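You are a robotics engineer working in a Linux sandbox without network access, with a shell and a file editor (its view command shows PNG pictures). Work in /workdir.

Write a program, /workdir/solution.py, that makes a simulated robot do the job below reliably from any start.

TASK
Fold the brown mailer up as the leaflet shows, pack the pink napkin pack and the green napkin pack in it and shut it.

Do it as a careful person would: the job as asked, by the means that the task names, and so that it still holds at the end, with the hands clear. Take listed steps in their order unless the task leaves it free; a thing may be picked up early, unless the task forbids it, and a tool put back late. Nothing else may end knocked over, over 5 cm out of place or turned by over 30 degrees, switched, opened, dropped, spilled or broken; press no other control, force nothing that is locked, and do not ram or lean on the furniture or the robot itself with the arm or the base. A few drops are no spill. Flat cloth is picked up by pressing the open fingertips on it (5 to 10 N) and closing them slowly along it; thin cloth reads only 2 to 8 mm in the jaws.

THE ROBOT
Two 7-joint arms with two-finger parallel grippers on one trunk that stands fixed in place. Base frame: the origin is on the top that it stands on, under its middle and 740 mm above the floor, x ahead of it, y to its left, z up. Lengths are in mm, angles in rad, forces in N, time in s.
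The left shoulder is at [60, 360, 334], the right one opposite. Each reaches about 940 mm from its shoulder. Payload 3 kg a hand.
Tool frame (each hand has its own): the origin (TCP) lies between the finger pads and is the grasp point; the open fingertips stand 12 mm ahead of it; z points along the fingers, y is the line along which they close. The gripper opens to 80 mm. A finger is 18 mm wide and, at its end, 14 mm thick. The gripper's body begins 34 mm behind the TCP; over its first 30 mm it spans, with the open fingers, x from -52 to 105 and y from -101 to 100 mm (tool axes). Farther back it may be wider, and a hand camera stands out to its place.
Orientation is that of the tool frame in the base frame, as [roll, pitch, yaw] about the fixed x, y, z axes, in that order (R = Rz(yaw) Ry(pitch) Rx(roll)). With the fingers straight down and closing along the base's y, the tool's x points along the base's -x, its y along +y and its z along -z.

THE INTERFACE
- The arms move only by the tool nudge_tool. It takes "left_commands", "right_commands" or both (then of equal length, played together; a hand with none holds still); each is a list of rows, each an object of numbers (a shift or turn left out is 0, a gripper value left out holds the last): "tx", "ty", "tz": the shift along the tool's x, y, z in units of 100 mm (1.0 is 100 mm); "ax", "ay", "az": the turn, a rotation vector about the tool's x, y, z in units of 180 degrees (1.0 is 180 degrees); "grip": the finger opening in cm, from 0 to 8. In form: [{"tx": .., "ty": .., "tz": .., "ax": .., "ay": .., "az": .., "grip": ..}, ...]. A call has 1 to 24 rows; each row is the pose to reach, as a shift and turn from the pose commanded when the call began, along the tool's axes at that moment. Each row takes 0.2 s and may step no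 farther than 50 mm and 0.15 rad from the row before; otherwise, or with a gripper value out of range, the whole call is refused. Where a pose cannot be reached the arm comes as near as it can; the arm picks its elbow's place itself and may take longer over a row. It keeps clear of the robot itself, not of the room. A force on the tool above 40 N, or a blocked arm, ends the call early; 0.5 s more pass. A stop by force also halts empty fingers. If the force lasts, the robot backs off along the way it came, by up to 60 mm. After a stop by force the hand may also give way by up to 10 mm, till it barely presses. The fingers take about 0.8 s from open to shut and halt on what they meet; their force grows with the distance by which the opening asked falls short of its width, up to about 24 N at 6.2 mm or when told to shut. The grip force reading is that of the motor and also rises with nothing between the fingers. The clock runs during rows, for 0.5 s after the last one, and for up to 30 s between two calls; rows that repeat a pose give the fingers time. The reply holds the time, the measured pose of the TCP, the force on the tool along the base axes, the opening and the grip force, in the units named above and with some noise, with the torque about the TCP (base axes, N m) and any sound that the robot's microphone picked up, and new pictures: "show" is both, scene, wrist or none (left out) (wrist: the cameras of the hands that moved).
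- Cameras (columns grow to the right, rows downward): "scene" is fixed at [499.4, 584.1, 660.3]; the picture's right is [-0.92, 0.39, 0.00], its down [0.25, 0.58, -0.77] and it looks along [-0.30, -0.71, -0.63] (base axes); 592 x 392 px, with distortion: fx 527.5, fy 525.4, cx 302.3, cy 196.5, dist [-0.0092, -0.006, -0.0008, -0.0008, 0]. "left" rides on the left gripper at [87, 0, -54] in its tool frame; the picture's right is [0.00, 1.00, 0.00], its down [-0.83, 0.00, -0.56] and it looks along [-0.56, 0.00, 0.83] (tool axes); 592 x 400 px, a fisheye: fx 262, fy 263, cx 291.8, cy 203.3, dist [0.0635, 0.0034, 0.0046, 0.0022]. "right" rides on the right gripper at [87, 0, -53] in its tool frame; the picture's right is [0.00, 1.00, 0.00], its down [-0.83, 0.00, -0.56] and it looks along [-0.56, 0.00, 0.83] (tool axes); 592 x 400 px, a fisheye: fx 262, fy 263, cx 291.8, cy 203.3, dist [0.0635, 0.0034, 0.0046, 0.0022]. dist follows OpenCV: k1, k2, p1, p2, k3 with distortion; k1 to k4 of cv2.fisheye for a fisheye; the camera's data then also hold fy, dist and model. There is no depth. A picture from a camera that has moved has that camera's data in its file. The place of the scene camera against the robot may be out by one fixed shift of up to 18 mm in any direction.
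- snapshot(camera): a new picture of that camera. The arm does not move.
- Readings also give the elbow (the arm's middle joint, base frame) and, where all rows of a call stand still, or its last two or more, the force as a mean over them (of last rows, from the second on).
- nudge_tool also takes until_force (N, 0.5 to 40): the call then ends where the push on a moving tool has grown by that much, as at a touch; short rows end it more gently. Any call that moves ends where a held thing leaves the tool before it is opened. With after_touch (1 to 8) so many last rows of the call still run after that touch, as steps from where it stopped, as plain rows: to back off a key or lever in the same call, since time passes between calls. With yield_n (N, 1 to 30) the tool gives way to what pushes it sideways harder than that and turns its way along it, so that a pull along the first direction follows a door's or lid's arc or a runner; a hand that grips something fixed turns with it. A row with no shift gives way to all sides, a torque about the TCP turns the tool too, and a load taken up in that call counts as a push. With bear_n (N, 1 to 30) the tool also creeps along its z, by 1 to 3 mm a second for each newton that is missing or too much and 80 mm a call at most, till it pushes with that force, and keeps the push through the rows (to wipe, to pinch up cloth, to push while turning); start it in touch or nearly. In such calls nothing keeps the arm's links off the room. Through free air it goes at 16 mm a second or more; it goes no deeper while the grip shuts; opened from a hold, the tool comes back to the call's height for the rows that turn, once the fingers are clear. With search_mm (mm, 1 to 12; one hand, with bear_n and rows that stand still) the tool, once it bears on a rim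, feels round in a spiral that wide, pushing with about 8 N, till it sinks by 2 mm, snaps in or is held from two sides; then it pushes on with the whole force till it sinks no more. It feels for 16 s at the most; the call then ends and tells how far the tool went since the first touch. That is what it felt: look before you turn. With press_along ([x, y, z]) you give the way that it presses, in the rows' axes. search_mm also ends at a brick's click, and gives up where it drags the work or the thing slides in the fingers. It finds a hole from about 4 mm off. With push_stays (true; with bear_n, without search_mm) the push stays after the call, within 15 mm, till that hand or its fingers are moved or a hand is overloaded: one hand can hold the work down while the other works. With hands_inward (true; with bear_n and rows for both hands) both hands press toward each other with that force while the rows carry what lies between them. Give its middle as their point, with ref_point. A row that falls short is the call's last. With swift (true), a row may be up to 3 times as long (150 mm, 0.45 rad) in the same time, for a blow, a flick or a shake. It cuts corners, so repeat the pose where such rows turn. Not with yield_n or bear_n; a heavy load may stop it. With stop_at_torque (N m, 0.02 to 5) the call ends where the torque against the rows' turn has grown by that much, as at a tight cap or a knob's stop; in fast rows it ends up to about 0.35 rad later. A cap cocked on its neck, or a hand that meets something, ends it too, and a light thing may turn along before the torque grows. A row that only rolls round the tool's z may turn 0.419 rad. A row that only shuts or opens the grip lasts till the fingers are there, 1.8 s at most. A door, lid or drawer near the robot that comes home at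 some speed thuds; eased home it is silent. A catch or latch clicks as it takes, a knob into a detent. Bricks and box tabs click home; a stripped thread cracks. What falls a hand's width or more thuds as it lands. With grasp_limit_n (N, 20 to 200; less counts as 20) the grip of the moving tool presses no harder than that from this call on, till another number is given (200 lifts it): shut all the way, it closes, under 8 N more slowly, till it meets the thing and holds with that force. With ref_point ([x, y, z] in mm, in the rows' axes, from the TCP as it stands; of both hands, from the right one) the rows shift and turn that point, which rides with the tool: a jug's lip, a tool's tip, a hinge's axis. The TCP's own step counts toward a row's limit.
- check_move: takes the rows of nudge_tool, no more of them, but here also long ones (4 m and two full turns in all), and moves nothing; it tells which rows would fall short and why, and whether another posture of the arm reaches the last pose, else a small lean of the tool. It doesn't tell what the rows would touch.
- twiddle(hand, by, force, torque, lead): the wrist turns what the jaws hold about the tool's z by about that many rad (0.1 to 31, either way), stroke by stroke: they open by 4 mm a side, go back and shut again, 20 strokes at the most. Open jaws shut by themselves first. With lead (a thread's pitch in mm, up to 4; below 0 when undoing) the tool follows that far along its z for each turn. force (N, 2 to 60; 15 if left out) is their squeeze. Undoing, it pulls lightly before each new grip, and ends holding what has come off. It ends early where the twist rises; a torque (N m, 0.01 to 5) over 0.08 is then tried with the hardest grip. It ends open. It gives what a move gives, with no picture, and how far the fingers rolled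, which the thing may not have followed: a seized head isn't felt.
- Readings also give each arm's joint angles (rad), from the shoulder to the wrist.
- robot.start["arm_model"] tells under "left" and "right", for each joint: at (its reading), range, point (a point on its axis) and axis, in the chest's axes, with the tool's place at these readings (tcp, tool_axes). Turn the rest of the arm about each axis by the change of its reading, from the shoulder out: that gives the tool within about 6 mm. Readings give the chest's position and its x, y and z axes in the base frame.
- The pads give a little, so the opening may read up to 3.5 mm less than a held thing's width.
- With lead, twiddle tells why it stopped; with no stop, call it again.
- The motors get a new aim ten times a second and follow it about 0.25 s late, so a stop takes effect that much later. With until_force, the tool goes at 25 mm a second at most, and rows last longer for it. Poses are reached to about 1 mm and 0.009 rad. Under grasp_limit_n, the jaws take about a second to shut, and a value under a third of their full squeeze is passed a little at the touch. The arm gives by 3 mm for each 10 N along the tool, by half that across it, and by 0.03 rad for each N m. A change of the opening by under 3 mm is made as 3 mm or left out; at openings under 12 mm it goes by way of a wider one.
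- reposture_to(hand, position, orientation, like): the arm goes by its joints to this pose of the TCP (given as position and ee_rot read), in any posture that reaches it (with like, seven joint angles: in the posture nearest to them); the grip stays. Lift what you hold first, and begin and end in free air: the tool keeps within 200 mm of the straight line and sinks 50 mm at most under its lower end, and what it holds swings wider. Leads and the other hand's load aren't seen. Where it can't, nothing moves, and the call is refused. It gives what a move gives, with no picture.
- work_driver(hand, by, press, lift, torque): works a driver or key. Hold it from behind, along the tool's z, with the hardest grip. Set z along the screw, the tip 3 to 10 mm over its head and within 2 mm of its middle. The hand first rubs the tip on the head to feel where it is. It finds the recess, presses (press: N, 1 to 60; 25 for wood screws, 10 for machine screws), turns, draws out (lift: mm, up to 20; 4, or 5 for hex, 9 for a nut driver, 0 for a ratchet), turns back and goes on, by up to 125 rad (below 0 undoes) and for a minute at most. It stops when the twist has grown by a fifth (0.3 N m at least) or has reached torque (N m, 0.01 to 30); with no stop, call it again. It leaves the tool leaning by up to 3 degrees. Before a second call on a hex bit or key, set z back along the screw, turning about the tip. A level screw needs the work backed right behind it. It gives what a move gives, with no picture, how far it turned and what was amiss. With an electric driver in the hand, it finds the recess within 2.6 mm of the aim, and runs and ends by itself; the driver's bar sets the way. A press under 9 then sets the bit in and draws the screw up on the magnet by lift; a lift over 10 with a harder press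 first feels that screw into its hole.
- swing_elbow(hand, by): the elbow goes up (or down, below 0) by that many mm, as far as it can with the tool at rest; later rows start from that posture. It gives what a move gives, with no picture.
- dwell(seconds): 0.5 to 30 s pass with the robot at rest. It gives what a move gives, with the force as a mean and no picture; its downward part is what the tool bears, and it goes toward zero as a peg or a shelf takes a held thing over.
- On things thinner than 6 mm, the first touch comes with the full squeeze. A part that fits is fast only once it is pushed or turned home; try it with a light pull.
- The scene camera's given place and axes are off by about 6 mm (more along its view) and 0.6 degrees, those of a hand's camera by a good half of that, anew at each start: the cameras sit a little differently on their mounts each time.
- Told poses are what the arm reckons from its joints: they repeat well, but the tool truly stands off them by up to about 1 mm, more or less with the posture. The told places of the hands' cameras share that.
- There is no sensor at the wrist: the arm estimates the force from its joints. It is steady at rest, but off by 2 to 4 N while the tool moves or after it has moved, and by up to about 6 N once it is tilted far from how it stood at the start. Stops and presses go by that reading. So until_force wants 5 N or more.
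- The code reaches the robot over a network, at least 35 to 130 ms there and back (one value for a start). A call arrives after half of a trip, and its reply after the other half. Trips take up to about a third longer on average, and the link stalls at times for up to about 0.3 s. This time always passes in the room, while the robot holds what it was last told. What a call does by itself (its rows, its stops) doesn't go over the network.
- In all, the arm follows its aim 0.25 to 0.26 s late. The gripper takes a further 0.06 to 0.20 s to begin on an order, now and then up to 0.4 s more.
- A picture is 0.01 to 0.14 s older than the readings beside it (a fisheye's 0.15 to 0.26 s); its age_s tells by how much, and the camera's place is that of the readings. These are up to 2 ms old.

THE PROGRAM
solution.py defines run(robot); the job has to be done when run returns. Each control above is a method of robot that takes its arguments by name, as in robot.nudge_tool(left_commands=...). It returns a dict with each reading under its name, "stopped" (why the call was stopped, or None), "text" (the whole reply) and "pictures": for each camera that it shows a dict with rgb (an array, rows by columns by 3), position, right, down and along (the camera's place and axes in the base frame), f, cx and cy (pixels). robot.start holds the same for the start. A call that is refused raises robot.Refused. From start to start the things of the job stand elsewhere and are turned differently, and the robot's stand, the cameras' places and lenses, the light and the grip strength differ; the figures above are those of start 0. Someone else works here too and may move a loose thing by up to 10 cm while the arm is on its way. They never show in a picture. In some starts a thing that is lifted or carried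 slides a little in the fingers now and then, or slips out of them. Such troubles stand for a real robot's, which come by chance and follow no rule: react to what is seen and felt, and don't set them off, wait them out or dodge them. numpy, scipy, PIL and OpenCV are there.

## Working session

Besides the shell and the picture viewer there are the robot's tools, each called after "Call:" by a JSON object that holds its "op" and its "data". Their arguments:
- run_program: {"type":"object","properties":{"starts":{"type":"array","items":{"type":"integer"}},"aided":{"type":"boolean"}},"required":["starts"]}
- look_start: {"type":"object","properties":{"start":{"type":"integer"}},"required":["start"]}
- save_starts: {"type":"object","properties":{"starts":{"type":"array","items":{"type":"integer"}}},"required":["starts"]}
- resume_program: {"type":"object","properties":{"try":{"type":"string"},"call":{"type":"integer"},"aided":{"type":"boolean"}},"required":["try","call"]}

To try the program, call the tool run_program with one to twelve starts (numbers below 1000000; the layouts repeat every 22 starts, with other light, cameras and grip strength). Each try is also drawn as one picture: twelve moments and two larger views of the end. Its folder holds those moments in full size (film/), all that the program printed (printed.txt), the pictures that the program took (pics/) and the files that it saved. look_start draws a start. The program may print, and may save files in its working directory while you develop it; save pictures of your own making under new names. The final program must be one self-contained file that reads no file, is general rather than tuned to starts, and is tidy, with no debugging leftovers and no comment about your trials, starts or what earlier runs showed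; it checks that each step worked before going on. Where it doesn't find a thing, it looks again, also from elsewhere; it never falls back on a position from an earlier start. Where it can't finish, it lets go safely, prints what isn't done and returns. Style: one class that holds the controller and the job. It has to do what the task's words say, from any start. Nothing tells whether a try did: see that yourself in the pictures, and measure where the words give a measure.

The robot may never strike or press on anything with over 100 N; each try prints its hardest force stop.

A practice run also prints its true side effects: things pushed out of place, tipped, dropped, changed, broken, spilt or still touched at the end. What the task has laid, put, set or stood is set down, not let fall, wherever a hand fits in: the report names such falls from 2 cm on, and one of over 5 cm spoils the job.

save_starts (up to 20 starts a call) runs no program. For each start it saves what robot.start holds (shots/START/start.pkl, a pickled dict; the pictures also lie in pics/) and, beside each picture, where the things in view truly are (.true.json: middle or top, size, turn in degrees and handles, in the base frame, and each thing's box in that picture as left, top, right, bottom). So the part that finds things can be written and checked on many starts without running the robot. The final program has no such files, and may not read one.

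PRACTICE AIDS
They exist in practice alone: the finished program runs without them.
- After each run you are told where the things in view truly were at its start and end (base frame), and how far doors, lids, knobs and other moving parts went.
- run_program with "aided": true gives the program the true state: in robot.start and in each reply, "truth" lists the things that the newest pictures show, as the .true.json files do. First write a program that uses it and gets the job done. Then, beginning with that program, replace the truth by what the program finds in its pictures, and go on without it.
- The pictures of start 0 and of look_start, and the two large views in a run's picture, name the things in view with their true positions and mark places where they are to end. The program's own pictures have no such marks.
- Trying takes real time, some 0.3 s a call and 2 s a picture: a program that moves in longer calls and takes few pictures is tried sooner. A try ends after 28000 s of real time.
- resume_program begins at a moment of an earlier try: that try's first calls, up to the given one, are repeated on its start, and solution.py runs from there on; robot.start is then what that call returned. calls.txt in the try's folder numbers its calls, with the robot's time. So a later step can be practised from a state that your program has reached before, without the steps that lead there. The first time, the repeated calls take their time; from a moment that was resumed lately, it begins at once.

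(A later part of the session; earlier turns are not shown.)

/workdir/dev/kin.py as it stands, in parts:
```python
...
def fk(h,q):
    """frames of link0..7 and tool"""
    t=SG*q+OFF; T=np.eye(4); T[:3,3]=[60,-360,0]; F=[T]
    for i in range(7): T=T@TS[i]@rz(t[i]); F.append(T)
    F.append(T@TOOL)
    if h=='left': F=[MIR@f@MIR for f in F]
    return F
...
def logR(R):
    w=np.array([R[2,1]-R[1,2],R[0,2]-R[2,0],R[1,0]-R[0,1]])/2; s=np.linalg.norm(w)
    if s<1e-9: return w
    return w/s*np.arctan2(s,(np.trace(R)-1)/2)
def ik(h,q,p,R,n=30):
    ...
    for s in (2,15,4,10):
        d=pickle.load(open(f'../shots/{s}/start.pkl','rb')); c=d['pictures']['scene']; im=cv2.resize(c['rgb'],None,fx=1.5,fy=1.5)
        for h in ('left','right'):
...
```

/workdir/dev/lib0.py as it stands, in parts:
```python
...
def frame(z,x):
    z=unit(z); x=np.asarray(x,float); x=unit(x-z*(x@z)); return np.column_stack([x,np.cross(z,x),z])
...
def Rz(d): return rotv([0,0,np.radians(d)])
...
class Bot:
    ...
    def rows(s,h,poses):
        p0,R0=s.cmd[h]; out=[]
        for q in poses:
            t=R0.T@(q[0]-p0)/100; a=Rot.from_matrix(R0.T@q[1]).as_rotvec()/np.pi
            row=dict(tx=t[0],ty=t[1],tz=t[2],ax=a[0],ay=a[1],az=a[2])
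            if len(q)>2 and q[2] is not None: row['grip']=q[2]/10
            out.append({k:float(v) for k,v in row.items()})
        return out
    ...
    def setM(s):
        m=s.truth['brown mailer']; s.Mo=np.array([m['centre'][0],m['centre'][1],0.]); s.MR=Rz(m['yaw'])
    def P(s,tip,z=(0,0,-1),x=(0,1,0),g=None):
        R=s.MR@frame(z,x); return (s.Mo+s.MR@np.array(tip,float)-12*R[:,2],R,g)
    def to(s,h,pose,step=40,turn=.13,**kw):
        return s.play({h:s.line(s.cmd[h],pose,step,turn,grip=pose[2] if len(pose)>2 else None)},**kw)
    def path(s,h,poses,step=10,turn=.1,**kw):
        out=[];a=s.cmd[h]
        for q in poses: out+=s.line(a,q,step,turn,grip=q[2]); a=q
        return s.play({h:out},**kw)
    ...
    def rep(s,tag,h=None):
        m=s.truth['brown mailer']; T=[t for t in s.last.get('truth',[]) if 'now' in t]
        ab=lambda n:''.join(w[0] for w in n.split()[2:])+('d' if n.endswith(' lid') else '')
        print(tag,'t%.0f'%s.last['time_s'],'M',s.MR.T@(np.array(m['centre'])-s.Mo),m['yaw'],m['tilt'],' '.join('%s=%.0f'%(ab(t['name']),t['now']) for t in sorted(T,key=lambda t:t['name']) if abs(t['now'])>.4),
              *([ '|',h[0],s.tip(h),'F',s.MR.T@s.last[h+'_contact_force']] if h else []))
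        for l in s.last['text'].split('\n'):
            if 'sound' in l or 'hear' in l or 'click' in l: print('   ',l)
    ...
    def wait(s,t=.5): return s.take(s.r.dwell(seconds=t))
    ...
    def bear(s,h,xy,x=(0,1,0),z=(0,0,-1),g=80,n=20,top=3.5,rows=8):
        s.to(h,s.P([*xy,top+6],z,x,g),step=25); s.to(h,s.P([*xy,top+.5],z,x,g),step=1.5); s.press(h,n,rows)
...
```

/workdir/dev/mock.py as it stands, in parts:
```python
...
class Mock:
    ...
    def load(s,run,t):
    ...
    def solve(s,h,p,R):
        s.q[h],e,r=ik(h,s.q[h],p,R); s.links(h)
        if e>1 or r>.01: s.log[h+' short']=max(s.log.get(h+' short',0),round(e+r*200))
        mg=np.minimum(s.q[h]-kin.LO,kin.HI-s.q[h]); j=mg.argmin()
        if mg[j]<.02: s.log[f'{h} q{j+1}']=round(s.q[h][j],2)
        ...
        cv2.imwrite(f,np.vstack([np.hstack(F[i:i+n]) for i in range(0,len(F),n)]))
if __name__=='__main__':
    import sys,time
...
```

View /workdir/v/a.png

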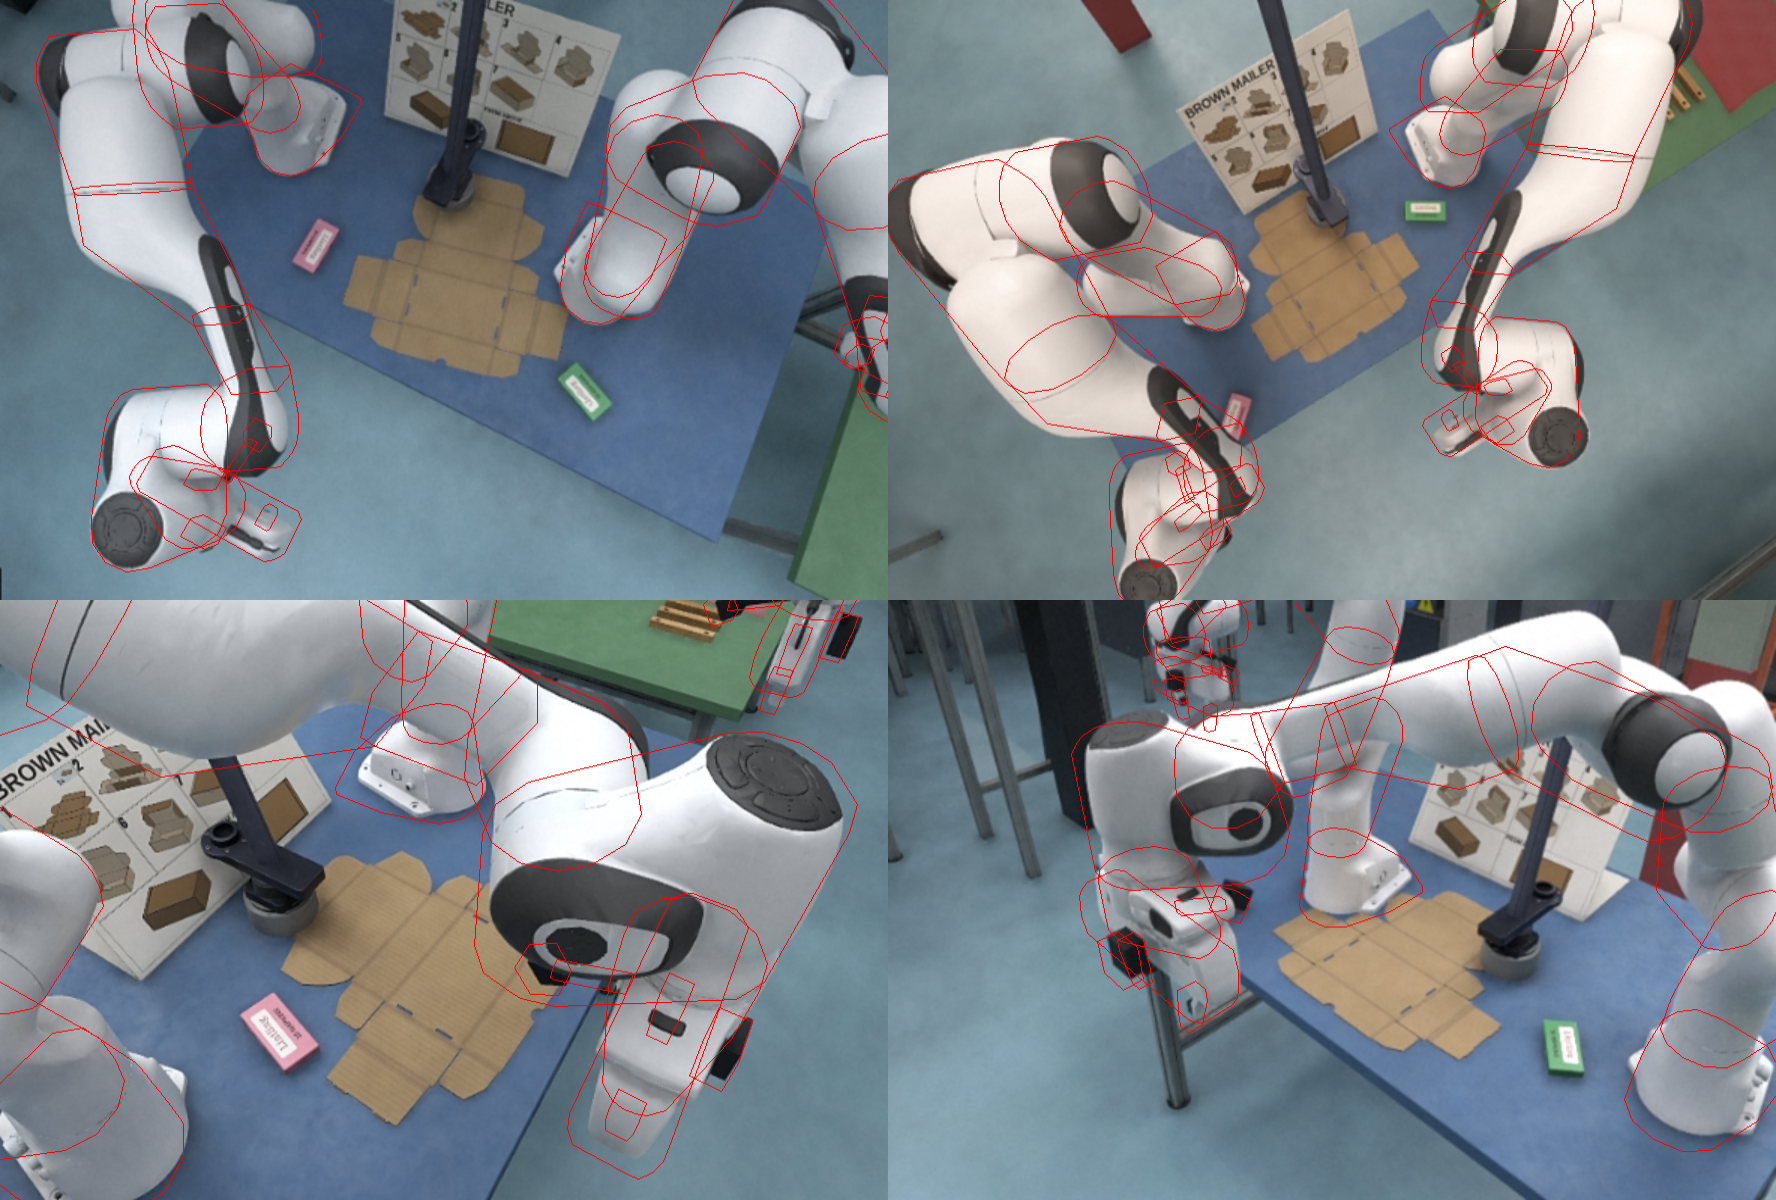

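```bash
cd /workdir; ls runs/003_start19 runs/004_start20; python3 -c "
import cv2,numpy as np,json,glob,pickle
ims=[cv2.resize(cv2.imread(f),(592,400)) for f in ['shots/19/pics/000_scene.png','shots/20/pics/000_scene.png','shots/41/pics/000_scene.png','shots/42/pics/000_scene.png']]
cv2.imwrite('v/a.png',np.vstack([np.hstack(ims[i:i+2]) for i in (0,2)]))
for s in range(22):
  T={}
  for k in (s,s+22):
   for c in ('scene','left','right'):
    for t in json.load(open(f'shots/{k}/pics/000_{c}.true.json'))['things']:
        if 'mailer ' not in t['name']: T[t['name']]=t
  d=pickle.load(open(f'shots/{s}/start.pkl','rb'))
  print(s,' '.join('%s %d,%d,%d'%(n[:5],*t['centre'][:2],t.get('yaw',0)) for n,t in sorted(T.items())),'L',np.round(d['left_position']),'R',np.round(d['right_position']),'cam',np.round(d['pictures']['scene']['position']))
"
```

```text
runs/003_start19:
pics

runs/004_start20:
calls.txt
film
film.png
pics
printed.txt
solution.py
0 brown 261,-123,129 green 152,217,-92 pink  261,-488,-128 L [614. -33. 250.] R [  72. -780.  329.] cam [499. 584. 660.]
1 brown 234,10,72 green 207,324,45 pink  235,-324,-79 L [644. 272. 298.] R [ 530. -241.  258.] cam [ 557. -104. 1033.]
2 brown 218,119,102 green 258,416,-114 pink  235,-192,-1 woode 200,1125,-180 L [ 81. 780. 270.] R [666.  -7. 283.] cam [ 464.  234. 1159.]
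3 brown 165,172,96 green 198,529,50 pink  28,-138,-63 L [ 69. 780. 270.] R [485.   0. 287.] cam [ 398. -495.  633.]
4 brown 282,36,86 green 313,378,153 pink  128,-163,162 L [515. 430. 314.] R [ 544. -133.  281.] cam [ 543. -434.  778.]
5 brown 220,10,105 green 250,300,82 pink  277,-331,103 L [583. 267. 328.] R [ 485. -173.  337.] cam [ 637. -670.  643.]
6 brown 270,-132,72 green 319,191,71 pink  210,-502,-161 L [601. -74. 295.] R [  74. -780.  330.] cam [639. 478. 700.]
7 brown 247,45,60 green 236,326,162 pink  261,-336,-173 L [583. 325. 261.] R [ 595. -158.  293.] cam [ 525. -691.  693.]
8 brown 116,182,69 green 59,566,-71 pink  199,-88,57 L [ 68. 780. 258.] R [635.  37. 259.] cam [ 684. -332.  670.]
9 brown 161,62,91 green 260,357,-39 pink  200,-284,25 L [515. 431. 312.] R [602. -26. 291.] cam [ 566. -561.  779.]
10 brown 187,-137,89 green 116,183,38 pink  271,-468,-173 L [645. -16. 339.] R [  69. -780.  266.] cam [959. 580. 904.]
11 brown 277,-81,114 green 172,212,-45 pink  235,-394,-150 L [526.   7. 232.] R [ 140. -772.  321.] cam [3.860e+02 1.000e+00 1.108e+03]
12 brown 151,169,92 green -2,585,142 pink  118,-133,108 L [ 69. 780. 272.] R [484.  34. 322.] cam [ 502. -399.  702.]
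13 brown 255,24,69 green 218,317,-127 pink  242,-339,165 L [581. 251. 240.] R [ 517. -205.  328.] cam [ 430.  -98. 1011.]
14 brown 145,-165,109 green 168,175,-144 pink  186,-568,120 L [558. -51. 340.] R [  70. -780.  315.] cam [921. 789. 410.]
15 brown 204,-94,91 green 139,217,58 pink  328,-456,131 L [548.   5. 286.] R [ 453. -497.  243.] cam [ 352. -156. 1077.]
16 brown 119,187,67 green 164,530,17 pink  136,-99,26 L [ 69. 780. 264.] R [637.  22. 240.] cam [ 706. -471.  342.]
17 brown 320,0,58 green 293,370,172 pink  292,-387,-48 L [480. 223. 333.] R [ 571. -310.  270.] cam [ 866. 1084. 1257.]
18 brown 273,-32,86 green 284,312,-13 pink  264,-484,-18 L [583. 119. 281.] R [ 536. -321.  315.] cam [ 406. -162. 1092.]
19 brown 14,196,-96 green 101,-89,155 pink  77,591,104 L [ 69. 780. 341.] R [480.  70. 260.] cam [-1011.  -875.   433.]
20 brown 57,-189,-93 green 181,-534,34 pink  8,134,-28 L [574. -27. 286.] R [  69. -780.  288.] cam [-195.  393.  889.]
21 brown 153,-26,100 green 251,305,-35 pink  224,-338,144 L [587. 134. 256.] R [ 516. -300.  233.] cam [667. 548. 689.]
```

View /workdir/v/a.png

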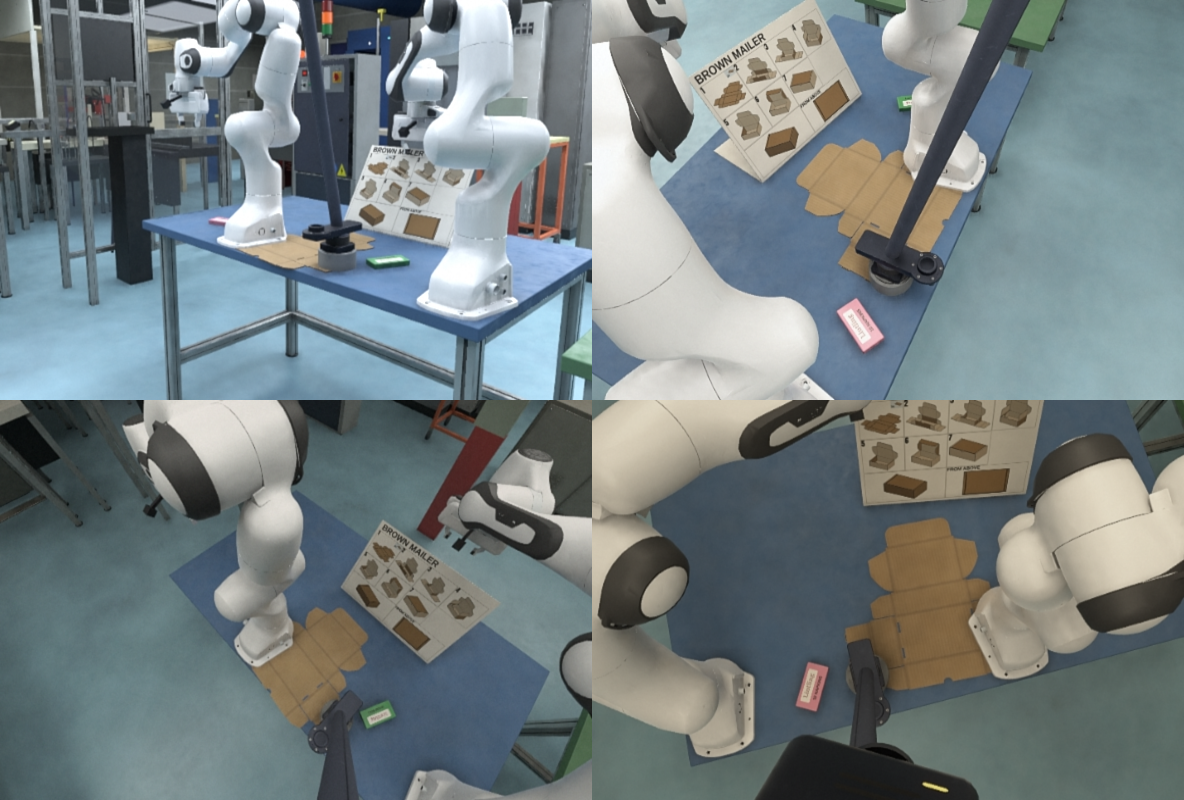

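```bash
cd /workdir/dev; cat > e14.py <<'EOF'
def run(robot):
    b=Bot(robot); h='right'
    S=np.array([60,-360,0.])
    def chk(tag,az,d,lean,xrel,z=3,side=0):
        a=np.radians(az); e=np.array([np.cos(a),np.sin(a),0]); t=np.array([-e[1],e[0],0]); l=np.radians(lean)
        zz=-np.sin(l)*e+np.sin(np.radians(side))*t-[0,0,np.cos(l)]; R=frame(zz,Rz(xrel)@e); tip=S+d*e+[0,0,z]
        r=robot.check_move(right_commands=b.rows(h,[(S+420*e+[0,0,150],R),(tip-12*R[:,2]+[0,0,100],R),(tip-12*R[:,2],R)]))
        print(tag,az,d,lean,xrel,side,'|',r['text'][:330].replace('\n',' / '))
    for d in (300,270,250,230): chk('v',50,d,0,180)
    chk('v',50,270,0,0); chk('v',50,270,0,-90); chk('v',50,270,0,90)
    for d,l in ((230,15),(200,15),(200,30),(170,30),(150,40),(400,-30),(370,-30),(440,-45)): chk('l',50,d,l,180)
    chk('s',50,270,0,180,side=30); chk('s',50,270,0,180,side=-30)
    chk('far',-80,205,25,180); chk('other',75,720,0,180); chk('other',78,700,0,0)
EOF
cat lib0.py e14.py > ../solution.py; python3 - <<'EOF'
from kin import *
import pickle
np.set_printoptions(precision=2,suppress=True,linewidth=200)
L=pickle.load(open('../runs/022_start18/log.pkl','rb')); L=[r for r in L if 'time_s' in r]
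for h in ('left','right'):
    q=np.array(L[0][h+'_joint angles'])
    for a,b in zip(L,L[1:]):
        q0=np.array(a[h+'_joint angles']); q1=np.array(b[h+'_joint angles']); A=fk(h,q0)[8]; B=fk(h,q1)[8]
        if np.abs(q1-q0).max()<.15: continue
        q=q0; w=logR(A[:3,:3].T@B[:3,:3])
        for k in np.linspace(0,1,15)[1:]: q,_,_=ik(h,q,A[:3,3]+(B-A)[:3,3]*k,A[:3,:3]@Rot.from_rotvec(w*k).as_matrix())
        print(h,b['time_s'],q1,'d',q1-q0,'err',(q-q1)[[0,2,4]])
EOF
```

```text
left 217.8 [ 0.07  0.46  0.47  2.48 -0.13  0.17 -1.06] d [ 0.35  0.11 -0.35 -0.06 -0.19 -0.07  0.19] err [ 0. -0.  0.]
left 220.9 [ 0.25  0.48  0.43  2.44 -0.13  0.16 -0.92] d [ 0.18  0.01 -0.04 -0.04 -0.01 -0.01  0.14] err [ 0. -0.  0.]
left 229.5 [-0.09  0.24  0.69  2.54  0.06  0.32 -1.15] d [-0.19 -0.21  0.23  0.04  0.16  0.17 -0.09] err [ 0.01 -0.01  0.01]
left 232.9 [-0.51  0.1   0.85  2.74 -0.23  0.34 -2.69] d [-0.42 -0.14  0.16  0.2  -0.29  0.02 -1.54] err [-0.01  0.01 -0.01]
left 236.0 [-0.77  0.69  0.82  2.7  -0.28  0.01 -3.03] d [-0.26  0.59 -0.03 -0.04 -0.04 -0.33 -0.34] err [0.   0.   0.01]
left 248.3 [-0.79  0.77  1.16  2.69 -0.18 -0.01 -2.86] d [ 0.18 -0.05  0.06 -0.04  0.11 -0.06  0.1 ] err [-0.   -0.01 -0.03]
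left 250.1 [-0.15  0.34  0.82  2.56 -0.1   0.21 -2.53] d [ 0.64 -0.42 -0.34 -0.13  0.08  0.22  0.33] err [-0.01  0.01 -0.02]
left 252.8 [ 0.2   0.34  0.49  2.47 -0.4   0.4  -2.21] d [ 0.35 -0.01 -0.33 -0.09 -0.3   0.19  0.32] err [ 0.01 -0.01  0.01]
left 263.6 [ 0.4   0.47  0.32  2.35 -0.58  0.49 -2.01] d [ 0.11  0.01 -0.05 -0.08 -0.05  0.16  0.1 ] err [ 0. -0.  0.]
left 270.1 [ 0.28  0.46  0.38  2.43 -0.53  0.32 -2.11] d [-0.11 -0.01  0.05  0.07  0.05 -0.16 -0.09] err [ 0. -0.  0.]
left 294.1 [ 0.09  0.2   0.62  2.49 -0.24  0.5  -2.33] d [-0.19 -0.26  0.25  0.06  0.3   0.18 -0.23] err [ 0.01 -0.01  0.  ]
right 209.3 [ 0.12  0.18  0.39  2.57 -0.15  0.42 -0.83] d [-0.1   0.23 -0.27 -0.27 -1.01  0.19  0.6 ] err [-0.01  0.01 -0.  ]
right 211.0 [ 0.24  0.42  0.22  2.52 -0.37  0.22 -0.67] d [ 0.12  0.24 -0.17 -0.05 -0.22 -0.2   0.17] err [ 0. -0.  0.]
```

Call:
{"op": "run_program", "data": {"starts": [18], "aided": true}}

```text
start 18: the program ran to its end; ended at 3 s after 20 calls; force stops 0; side effects: none; picture: runs/023_start18/film.png
truly, at the start (base frame, mm): brown mailer middle [273.0, -32.0, 2.0], turned 86.0 degrees; pink napkin pack middle [264.0, -484.0, 8.0], turned -18.0 degrees; brown mailer inside top [269.0, -32.0, 3.0], turned 86.0 degrees; green napkin pack middle [283.0, 312.0, 8.0], turned -13.0 degrees; brown mailer right front ear middle [369.0, 82.0, 2.0], turned to -0.0 degrees (shut 90.0, open 0.0); brown mailer front wall middle [361.0, -38.0, 2.0], turned to 0.0 degrees (shut 90.0, open 0.0); brown mailer left front ear middle [352.0, -159.0, 2.0], turned to -0.0 degrees (shut 90.0, open 0.0); brown mailer right wall top middle [285.0, 128.0, 2.0], turned to 0.0 degrees (shut 90.0, open 0.0); brown mailer right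 inner wall middle [287.0, 161.0, 2.0], turned to 0.0 degrees (shut 90.0, open 0.0); brown mailer right outer wall middle [282.0, 96.0, 2.0], turned to -0.0 degrees (shut 90.0, open 0.0); brown mailer left inner wall middle [260.0, -225.0, 2.0], turned to 0.0 degrees (shut 90.0, open 0.0); brown mailer left wall top middle [262.0, -193.0, 2.0], turned to 0.0 degrees (shut 90.0, open 0.0); brown mailer left outer wall middle [264.0, -160.0, 2.0], turned to -0.0 degrees (shut 90.0, open 0.0)
truly, at the end (base frame, mm): brown mailer middle [273.0, -32.0, 2.0], turned 86.0 degrees; pink napkin pack middle [264.0, -484.0, 8.0], turned -18.0 degrees; brown mailer inside top [269.0, -32.0, 3.0], turned 86.0 degrees; green napkin pack middle [283.0, 312.0, 8.0], turned -13.0 degrees; brown mailer right front ear middle [369.0, 82.0, 2.0], turned to -0.0 degrees (shut 90.0, open 0.0); brown mailer front wall middle [361.0, -38.0, 2.0], turned to 0.0 degrees (shut 90.0, open 0.0); brown mailer left front ear middle [352.0, -159.0, 2.0], turned to -0.0 degrees (shut 90.0, open 0.0); brown mailer right wall top middle [285.0, 128.0, 2.0], turned to 0.0 degrees (shut 90.0, open 0.0); brown mailer right inner wall middle [287.0, 161.0, 2.0], turned to 0.0 degrees (shut 90.0, open 0.0); brown mailer right outer wall middle [282.0, 96.0, 2.0], turned to -0.0 degrees (shut 90.0, open 0.0); brown mailer left inner wall middle [260.0, -225.0, 2.0], turned to 0.0 degrees (shut 90.0, open 0.0); brown mailer left wall top middle [262.0, -193.0, 2.0], turned to 0.0 degrees (shut 90.0, open 0.0); brown mailer left outer wall middle [264.0, -160.0, 2.0], turned to -0.0 degrees (shut 90.0, open 0.0)
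truly, parts that move: brown mailer right front ear turns from 90 (shut) to 0 (open) degrees: -0 at the start, -0 to -0 on the way, -0 at the end; brown mailer front wall turns from 90 (shut) to 0 (open) degrees: 0 at the start, 0 to 0 on the way, 0 at the end; brown mailer left front ear turns from 90 (shut) to 0 (open) degrees: -0 at the start, -0 to -0 on the way, -0 at the end; brown mailer right wall top turns from 90 (shut) to 0 (open) degrees: 0 at the start, 0 to 0 on the way, 0 at the end; brown mailer right inner wall turns from 90 (shut) to 0 (open) degrees: 0 at the start, 0 to 0 on the way, 0 at the end; brown mailer right outer wall turns from 90 (shut) to 0 (open) degrees: -0 at the start, -0 to -0 on the way, -0 at the end; brown mailer left inner wall turns from 90 (shut) to 0 (open) degrees: 0 at the start, 0 to 0 on the way, 0 at the end; brown mailer left wall top turns from 90 (shut) to 0 (open) degrees: 0 at the start, 0 to 0 on the way, 0 at the end
v 50 300 0 180 0 | every row is in reach
v 50 270 0 180 0 | every row is in reach
v 50 250 0 180 0 | right hand would fall short: row 2 (row 2: joint 4 at its end (1 is at the shoulder); short by 10.0 mm and 0.0 rad; another posture of the arm reaches the last pose)
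v 50 230 0 180 0 | right hand would fall short: row 2, 3 (row 2: joint 4 at its end (1 is at the shoulder); short by 32.0 mm and 0.0 rad; another posture of the arm reaches the last pose)
v 50 270 0 0 0 | right hand would fall short: row 1, 2, 3 (row 1: the arm would meet the robot's body; short by 31.0 mm and 0.175 rad; another posture of the arm reaches the last pose)
v 50 270 0 -90 0 | every row is in reach
v 50 270 0 90 0 | every row is in reach
l 50 230 15 180 0 | every row is in reach
l 50 200 15 180 0 | every row is in reach
l 50 200 30 180 0 | every row is in reach
l 50 170 30 180 0 | every row is in reach
l 50 150 40 180 0 | every row is in reach
l 50 400 -30 180 0 | every row is in reach
l 50 370 -30 180 0 | every row is in reach
l 50 440 -45 180 0 | right hand would fall short: row 3 (row 3: joint 5 at its end (1 is at the shoulder); short by 10.0 mm and 0.0 rad; no clear posture reaches the last pose from here; it does with the tool turned by [-0.122, -0.14, -0.192] rad about the base axes)
s 50 270 0 180 30 | every row is in reach
s 50 270 0 180 -30 | every row is in reach
far -80 205 25 180 0 | every row is in reach
other 75 720 0 180 0 | right hand would fall short: row 2, 3 (row 2: the arm would meet the robot's body; short by 28.0 mm and 0.0 rad; no clear posture reaches the last pose from here; it does with the tool turned by [0.14, 0.506, 0.0] rad about the base axes)
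other 78 700 0 0 0 | right hand would fall short: row 1, 2, 3 (row 1: the arm would meet the robot's body; short by 60.0 mm and 0.192 rad; no clear posture reaches the last pose from here)
```

```bash
cd /workdir/dev; cat > e15.py <<'EOF'
def run(robot):
    b=Bot(robot); b.setM(); P=b.P
    L,R='left','right'; RX=(0,-1,0); X=28
    b.to(L,P([X,25,200],x=(0,1,0),z=(0,-.1,-1),g=80),turn=.14); b.bear(L,(X,25),x=(0,1,0),z=(0,-.1,-1),n=25,top=4.4)
    def fin(y,z,lean=0,x=X):
        l=np.radians(lean); zz=np.array([0,np.sin(l),-np.cos(l)]); n=np.array([0,np.cos(l),np.sin(l)])
        return P(np.array([x,y,z])-8.75*n,zz,RX,0)
    def arc(t,r,lean=0,x=X,z0=1.0):
        t=np.radians(t); return fin(-59-r*np.cos(t),z0+r*np.sin(t),lean,x)
    b.to(R,P([X,-190,200],x=RX,g=0),turn=.14); b.to(R,fin(-124,8),step=30); b.to(R,fin(-122,1),step=1.5); b.rep('down',R)
    for r in (58,55.5,53.5): b.to(R,arc(0,r),step=1); b.rep('r%g'%r,R)
    for T in ((4,8),(12,16,20),(26,32,38,45)):
        b.path(R,[arc(t,53.5) for t in T],step=8); b.rep('lift%d'%T[-1],R)
    b.wait(1); b.path(R,[arc(42,64),arc(20,72,30,x=-40)],step=12,show='wrist'); b.rep('released',R)
EOF
cat lib0.py e15.py > ../solution.py; python3 mock.py 18
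```

```text
bear t8 M [0.  0.  1.5] 86.0 0  | l [28.  24.8  3.7] F [-0.   1.8 24.9]
      !! {'left_l6_0|right_l5_2': -20.0, 'left_l6_0|right_l5_1': -11.0, 'left_l7_0|right_l5_2': 3.0}
      !! {'left_l6_0|right_l5_1': -12.0, 'left_l6_0|right_l5_2': -21.0, 'left_l7_0|right_l5_2': -4.0}
down t16 M [0.  0.  1.5] 86.0 0  | r [  28.  -130.7    1. ] F [0. 0. 0.]
      !! {'left_l6_0|right_l5_1': -16.0, 'left_l6_0|right_l5_2': -25.0, 'left_l7_0|right_l5_2': -4.0}
r58 t18 M [-0.   0.6  1.5] 85.9 0  | r [  28.  -125.8    1. ] F [-0.1  0.1  0. ]
      !! {'left_l6_0|right_l5_1': -18.0, 'left_l6_0|right_l5_2': -27.0, 'left_l7_0|right_l5_2': -4.0}
r55.5 t19 M [-0.3  0.8  1.5] 85.8 0  | r [  28.1 -125.4    1.1] F [  0.6 -14.4   0.5]
      !! {'left_l6_0|right_l5_1': -19.0, 'left_l6_0|right_l5_2': -28.0, 'left_l7_0|right_l5_2': -4.0}
r53.5 t20 M [-0.2  2.   1.5] 85.8 0  | r [  28.  -124.3    1.2] F [  0.3 -19.5   0.7]
      !! {'left_l6_0|right_l5_1': -19.0, 'left_l6_0|right_l5_2': -28.0, 'left_l7_0|right_l5_2': 0.0}
lift8 t21 M [-0.2  2.1  1.5] 85.8 0 fw=7 | r [  28.  -123.7    8.4] F [  0.2 -18.9  -0.2]
      !! {'left_l6_0|right_l5_1': -21.0, 'left_l6_0|right_l5_2': -30.0, 'left_l7_0|right_l5_2': 7.0}
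lift20 t22 M [-0.3  2.3  1.5] 85.8 0 fw=18 | r [  28.  -121.    19.8] F [  0.2 -19.3   1.6]
      !! {'left_l6_0|right_l5_1': -20.0, 'left_l6_0|right_l5_2': -39.0}
lift45 t24 M [-0.3  2.3  1.5] 85.8 0 fw=43 | r [  28.1 -108.    41.5] F [  0.4 -16.1   8.9]
      !! {'left_l6_0|right_l5_1': -3.0, 'left_l6_0|right_l5_2': -32.0}
released t27 M [-0.3  2.3  1.5] 85.8 0 fw=17 | r [ -40.  -134.2   21.3] F [0. 0. 0.]
real 6.74530553817749
```

```bash
cd /workdir/dev; cat > pl.py <<'EOF'
import numpy as np
from scipy.spatial.transform import Rotation as Rot
np.set_printoptions(precision=2,suppress=True,linewidth=200)
LO=np.array([-2.862,-1.728,-2.862,0.105,-2.862,-0.576,-3.648]); HI=np.array([2.862,1.728,2.862,3.037,2.862,3.124,2.077])
SG=np.array([1,1,1,-1,1,-1,1.]); OFF=np.array([0,0,0,0,0,np.pi,np.pi/4])
DH=[(0,0,334),(0,-90,0),(0,90,316),(82.5,90,0),(-82.5,-90,384),(0,90,0),(88,90,0)]
def unit(v): v=np.asarray(v,float); return v/np.linalg.norm(v)
def pose(p=(0,0,0),rv=(0,0,0)):
    T=np.eye(4); T[:3,:3]=Rot.from_rotvec(rv,degrees=True).as_matrix(); T[:3,3]=p; return T
def flat(x,y,yaw):
    x,y,a=np.broadcast_arrays(x,y,np.radians(yaw)); T=np.zeros(x.shape+(4,4)); c,s=np.cos(a),np.sin(a)
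    T[...,0,0]=T[...,1,1]=c; T[...,1,0]=s; T[...,0,1]=-s; T[...,2,2]=T[...,3,3]=1; T[...,0,3]=x; T[...,1,3]=y; return T
def tool(tip,z,x):
    z=unit(z); x=unit(np.asarray(x,float)-z*(z@x)); T=np.eye(4); T[:3]=np.column_stack([x,np.cross(z,x),z,np.asarray(tip,float)-12*z]); return T
STEP=[pose(rv=(al,0,0))@pose((a,0,d)) for a,al,d in DH]; FLANGE=pose((0,0,207.2),(0,0,135)); MY=np.diag([1.,-1,1,1]); MX=np.diag([-1.,1,1,1])
BALLS=[(0,0,0,30,80),(0,0,0,110,62),(0,-90,0,20,85),(1,0,0,-150,57),(1,0,-40,-75,62),(1,0,-75,0,66),(2,0,0,0,60),(2,0,0,75,66),(2,0,-75,40,62),(2,0,-170,0,57),
 (3,0,0,-90,57),(3,41,30,-45,62),(3,82,60,0,64),(4,0,0,60,64),(4,-41,55,30,62),(4,-82,115,0,57),(5,0,10,-215,57),(5,0,45,-165,44),(5,0,76,-120,35),(5,0,95,-70,38),(5,0,70,0,54),(5,0,97,-5,50),
 (6,0,0,5,57),(6,44,15,0,54),(6,88,-15,0,50),(6,88,45,0,51),(7,0,0,78,49),(7,55,55,84,24),
 (8,0,0,-70,38),(8,0,36,-70,38),(8,0,-36,-70,38),(8,0,70,-58,34),(8,0,-70,-58,34),(8,0,72,-80,34),(8,0,-72,-80,34),(8,-40,0,-70,26),(8,94,0,-70,21),(8,62,0,-84,15),(8,0,30,-18,26),(8,0,-30,-18,26)]
BALLS=np.array(BALLS,float); LINK=BALLS[:,0].astype(int); CEN=np.c_[BALLS[:,1:4],np.ones(len(BALLS))]; RAD=BALLS[:,4]
def chain(q):
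    t=q*SG+OFF; F=np.empty(q.shape[:-1]+(9,4,4)); F[...,0,:,:]=pose((60,-360,0))
    for i in range(7):
        T=(F[...,i,:,:].reshape(-1,4)@STEP[i]).reshape(F[...,i,:,:].shape); c,s=np.cos(t[...,i,None]),np.sin(t[...,i,None])
        F[...,i+1,:,0]=T[...,0]*c+T[...,1]*s; F[...,i+1,:,1]=T[...,1]*c-T[...,0]*s; F[...,i+1,:,2:]=T[...,2:]
    F[...,8,:,:]=F[...,7,:,:]@FLANGE; return F
def own(h,T): return MY@T@MY if h=='left' else T
def follow(h,q,goal,n=3,keep=None):
    goal=own(h,goal); w=np.ones(7)
    if keep is not None: w[keep]=0
    for it in range(n+1):
        F=chain(q); T=F[...,8,:,:]
        e=np.concatenate([(goal[...,:3,3]-T[...,:3,3])/1000,np.cross(T[...,:3,:3],goal[...,:3,:3],axis=-2).sum(-1)/2],-1)
        if it==n: break
        ax=F[...,1:8,:3,2]*(SG*w)[:,None]; J=np.concatenate([np.cross(ax,T[...,None,:3,3]-F[...,1:8,:3,3])/1000,ax],-1)
        dq=(J@np.linalg.solve(J.swapaxes(-1,-2)@J+1e-4*np.eye(6),e[...,None]))[...,0]
        q=q+dq*np.minimum(1,.5/(np.abs(dq).max(-1,keepdims=True)+1e-9))
    miss=np.linalg.norm(e[...,:3],axis=-1)*1000+np.abs(T[...,:3,:3]-goal[...,:3,:3]).max((-1,-2))*100
    return q,miss
def posture(h,goal,swivel):
    G=own(h,goal); w=G[...,:3,3]-207*G[...,:3,2]-[60,-360,0]; az=np.arctan2(w[...,1],w[...,0]); d=np.hypot(w[...,0],w[...,1])
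    q=np.zeros(az.shape+(7,)); q[...,0]=az-.9*swivel; q[...,1]=.3+np.maximum(0,d-450)/500; q[...,2]=swivel; q[...,3]=np.clip(3.6-d/330,.8,2.8); q[...,5]=np.pi-q[...,1]-q[...,3]
    X=chain(q)[...,8,:3,:3]; r=np.arctan2((X[...,1]*G[...,:3,0]).sum(-1)-(X[...,0]*G[...,:3,1]).sum(-1),(X[...,0]*G[...,:3,0]).sum(-1)+(X[...,1]*G[...,:3,1]).sum(-1)); q[...,6]=r
    q,miss=follow(h,q,goal,9,keep=2); mid=(LO[6]+HI[6])/2; q[...,6]=(q[...,6]-mid+np.pi)%(2*np.pi)-np.pi+mid
    return q,miss
def balls(h,q):
    P=np.einsum('...kij,kj->...ki',chain(q)[...,LINK,:3,:],CEN); return P*[1,-1,1] if h=='left' else P
def gaps(A,ra,B,rb):
    d=(A*A).sum(-1)[...,None]+(B*B).sum(-1)[...,None,:]-2*A@B.swapaxes(-1,-2); return np.sqrt(np.maximum(d,0))-ra[:,None]-rb
def boxgap(P,r,T,lo,hi):
    L=(P-T[...,None,:3,3])@T[...,:3,:3]; d=np.maximum(np.subtract(lo,L),L-hi)
    return (np.linalg.norm(np.maximum(d,0),axis=-1)+np.minimum(d.max(-1),0)-r).min(-1)
I4=np.eye(4); ARM=LINK<8; FAR=LINK>=5; NEAR=LINK<=2; OUT=LINK>=3
POST=[(I4,(-40,-40,0),(40,40,80)),(I4,(-100,-32,75),(55,32,110)),(I4,(-20,-20,0),(20,20,1000))]
def margin(h,q,miss,obst=POST,why=False):
    P=balls(h,q); m=dict(joint=np.minimum(q-LO,HI-q).min(-1)*250,miss=np.where(miss>2,-miss,99),self=gaps(P[...,FAR,:],RAD[FAR],P[...,NEAR,:],RAD[NEAR]).min((-1,-2)),table=(P[...,OUT&ARM,2]-RAD[OUT&ARM]).min(-1))
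    for i,o in enumerate(obst):
        k=OUT if len(o)==3 else OUT&ARM
        m['o%d'%i]=boxgap(P[...,k,:],RAD[k],*o[:3])
    return (m if why else np.min(list(m.values()),0)),P
HH=np.where((LINK[:,None]==8)&(LINK==8),60,0)
def apart(A,B,hands=False): return (gaps(A,RAD,B,RAD)+(0 if hands else HH)).min((-1,-2))
def sweep(h,S,poses,sw,obst):
    q,miss=posture(h,S@poses[0],sw); M=[];Ps=[];Q=[]
    for T in poses:
        q,miss=follow(h,q,S@T,3); m,P=margin(h,q,miss,obst); M.append(m); Ps.append(P); Q.append(q)
    return np.min(M,0),np.stack(Ps,1),np.stack(Q,1)
OTHER=dict(left='right',right='left')
def rate(S,holder,hold,work,obst=POST,inM=(),sws=(-.6,0,.6),floor=0):
    "margin per station, best swivels"
    best=np.full(len(S),-99.); arg=np.zeros((len(S),2)); idx=np.arange(len(S))
    ob=lambda s:list(obst)+[(s@T,lo,hi,'arm') for T,lo,hi in inM]
    H=[sweep(holder,S,hold,s,ob(S)) for s in sws]; ok=np.max([h[0] for h in H],0)>floor; idx=idx[ok]
    if not len(idx): return best,arg
    for s in sws:
        m,P,_=sweep(OTHER[holder],S[idx],work,s,ob(S[idx])); k=m>floor; i=idx[k]
        for t,(mh,Ph,_) in zip(sws,H):
            v=np.minimum(np.minimum(m[k],mh[i]),apart(P[k],Ph[i][:,-1:]).min(-1)) if k.any() else np.zeros(0); b=v>best[i]; best[i[b]]=v[b]; arg[i[b]]=(t,s)
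    return best,arg
def mirror(L): return [MX@T@MY for T in L]
def grid(X,Y,A): return np.array(np.meshgrid(X,Y,A,indexing='ij')).reshape(3,-1).T
def show(G,v,cap=40):
    for x in np.unique(G[:,0]):
        print('X',x,' yaw:',' '.join('%4d'%a for a in np.unique(G[:,2])))
        for y in np.unique(G[:,1])[::-1]:
            k=(G[:,0]==x)&(G[:,1]==y); print('   Y %5d   '%y,' '.join('%4d'%min(u,cap) if u>0 else '   .' for u in v[k]))
if __name__=='__main__':
    import pickle,kin,time
    e=[]
    for s in range(44):
        d=pickle.load(open(f'../shots/{s}/start.pkl','rb'))
        for h in OTHER: e.append(np.abs(own(h,chain(np.array(d[h+'_joint angles']))[8])[:3,3]-d[h+'_position']).max())
    print('fk',max(e))
    rng=np.random.default_rng(0); G=flat(rng.uniform(100,500,500),rng.uniform(-100,200,500),rng.uniform(0,360,500))@tool((0,0,10),(.4,0,-1),(0,1,0))
    t=time.time(); q,m=posture('right',G,.5); print((m<1).mean(),time.time()-t)
    # how far the convex shapes stick out of the balls
    for i in list(kin.LINK)+[8]:
        out=[]
        for V in (kin.LINK[i] if i<8 else kin.HAND):
            w=rng.dirichlet([.5,.5],3000); P=V[rng.integers(len(V),size=3000)]*w[:,:1]+V[rng.integers(len(V),size=3000)]*w[:,1:]; k=LINK==i
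            out.append(round(gaps(P,np.zeros(3000),CEN[k,:3],RAD[k]).min(1).max()))
        print(i,out)
EOF
python3 pl.py
```

```text
fk 1.093589122723131
0.99 0.009795665740966797
0 [27]
1 [23]
2 [21]
3 [12]
4 [12]
5 [25, 11, 12]
6 [18]
7 [14]
8 [7, 4, 3, 12]
```

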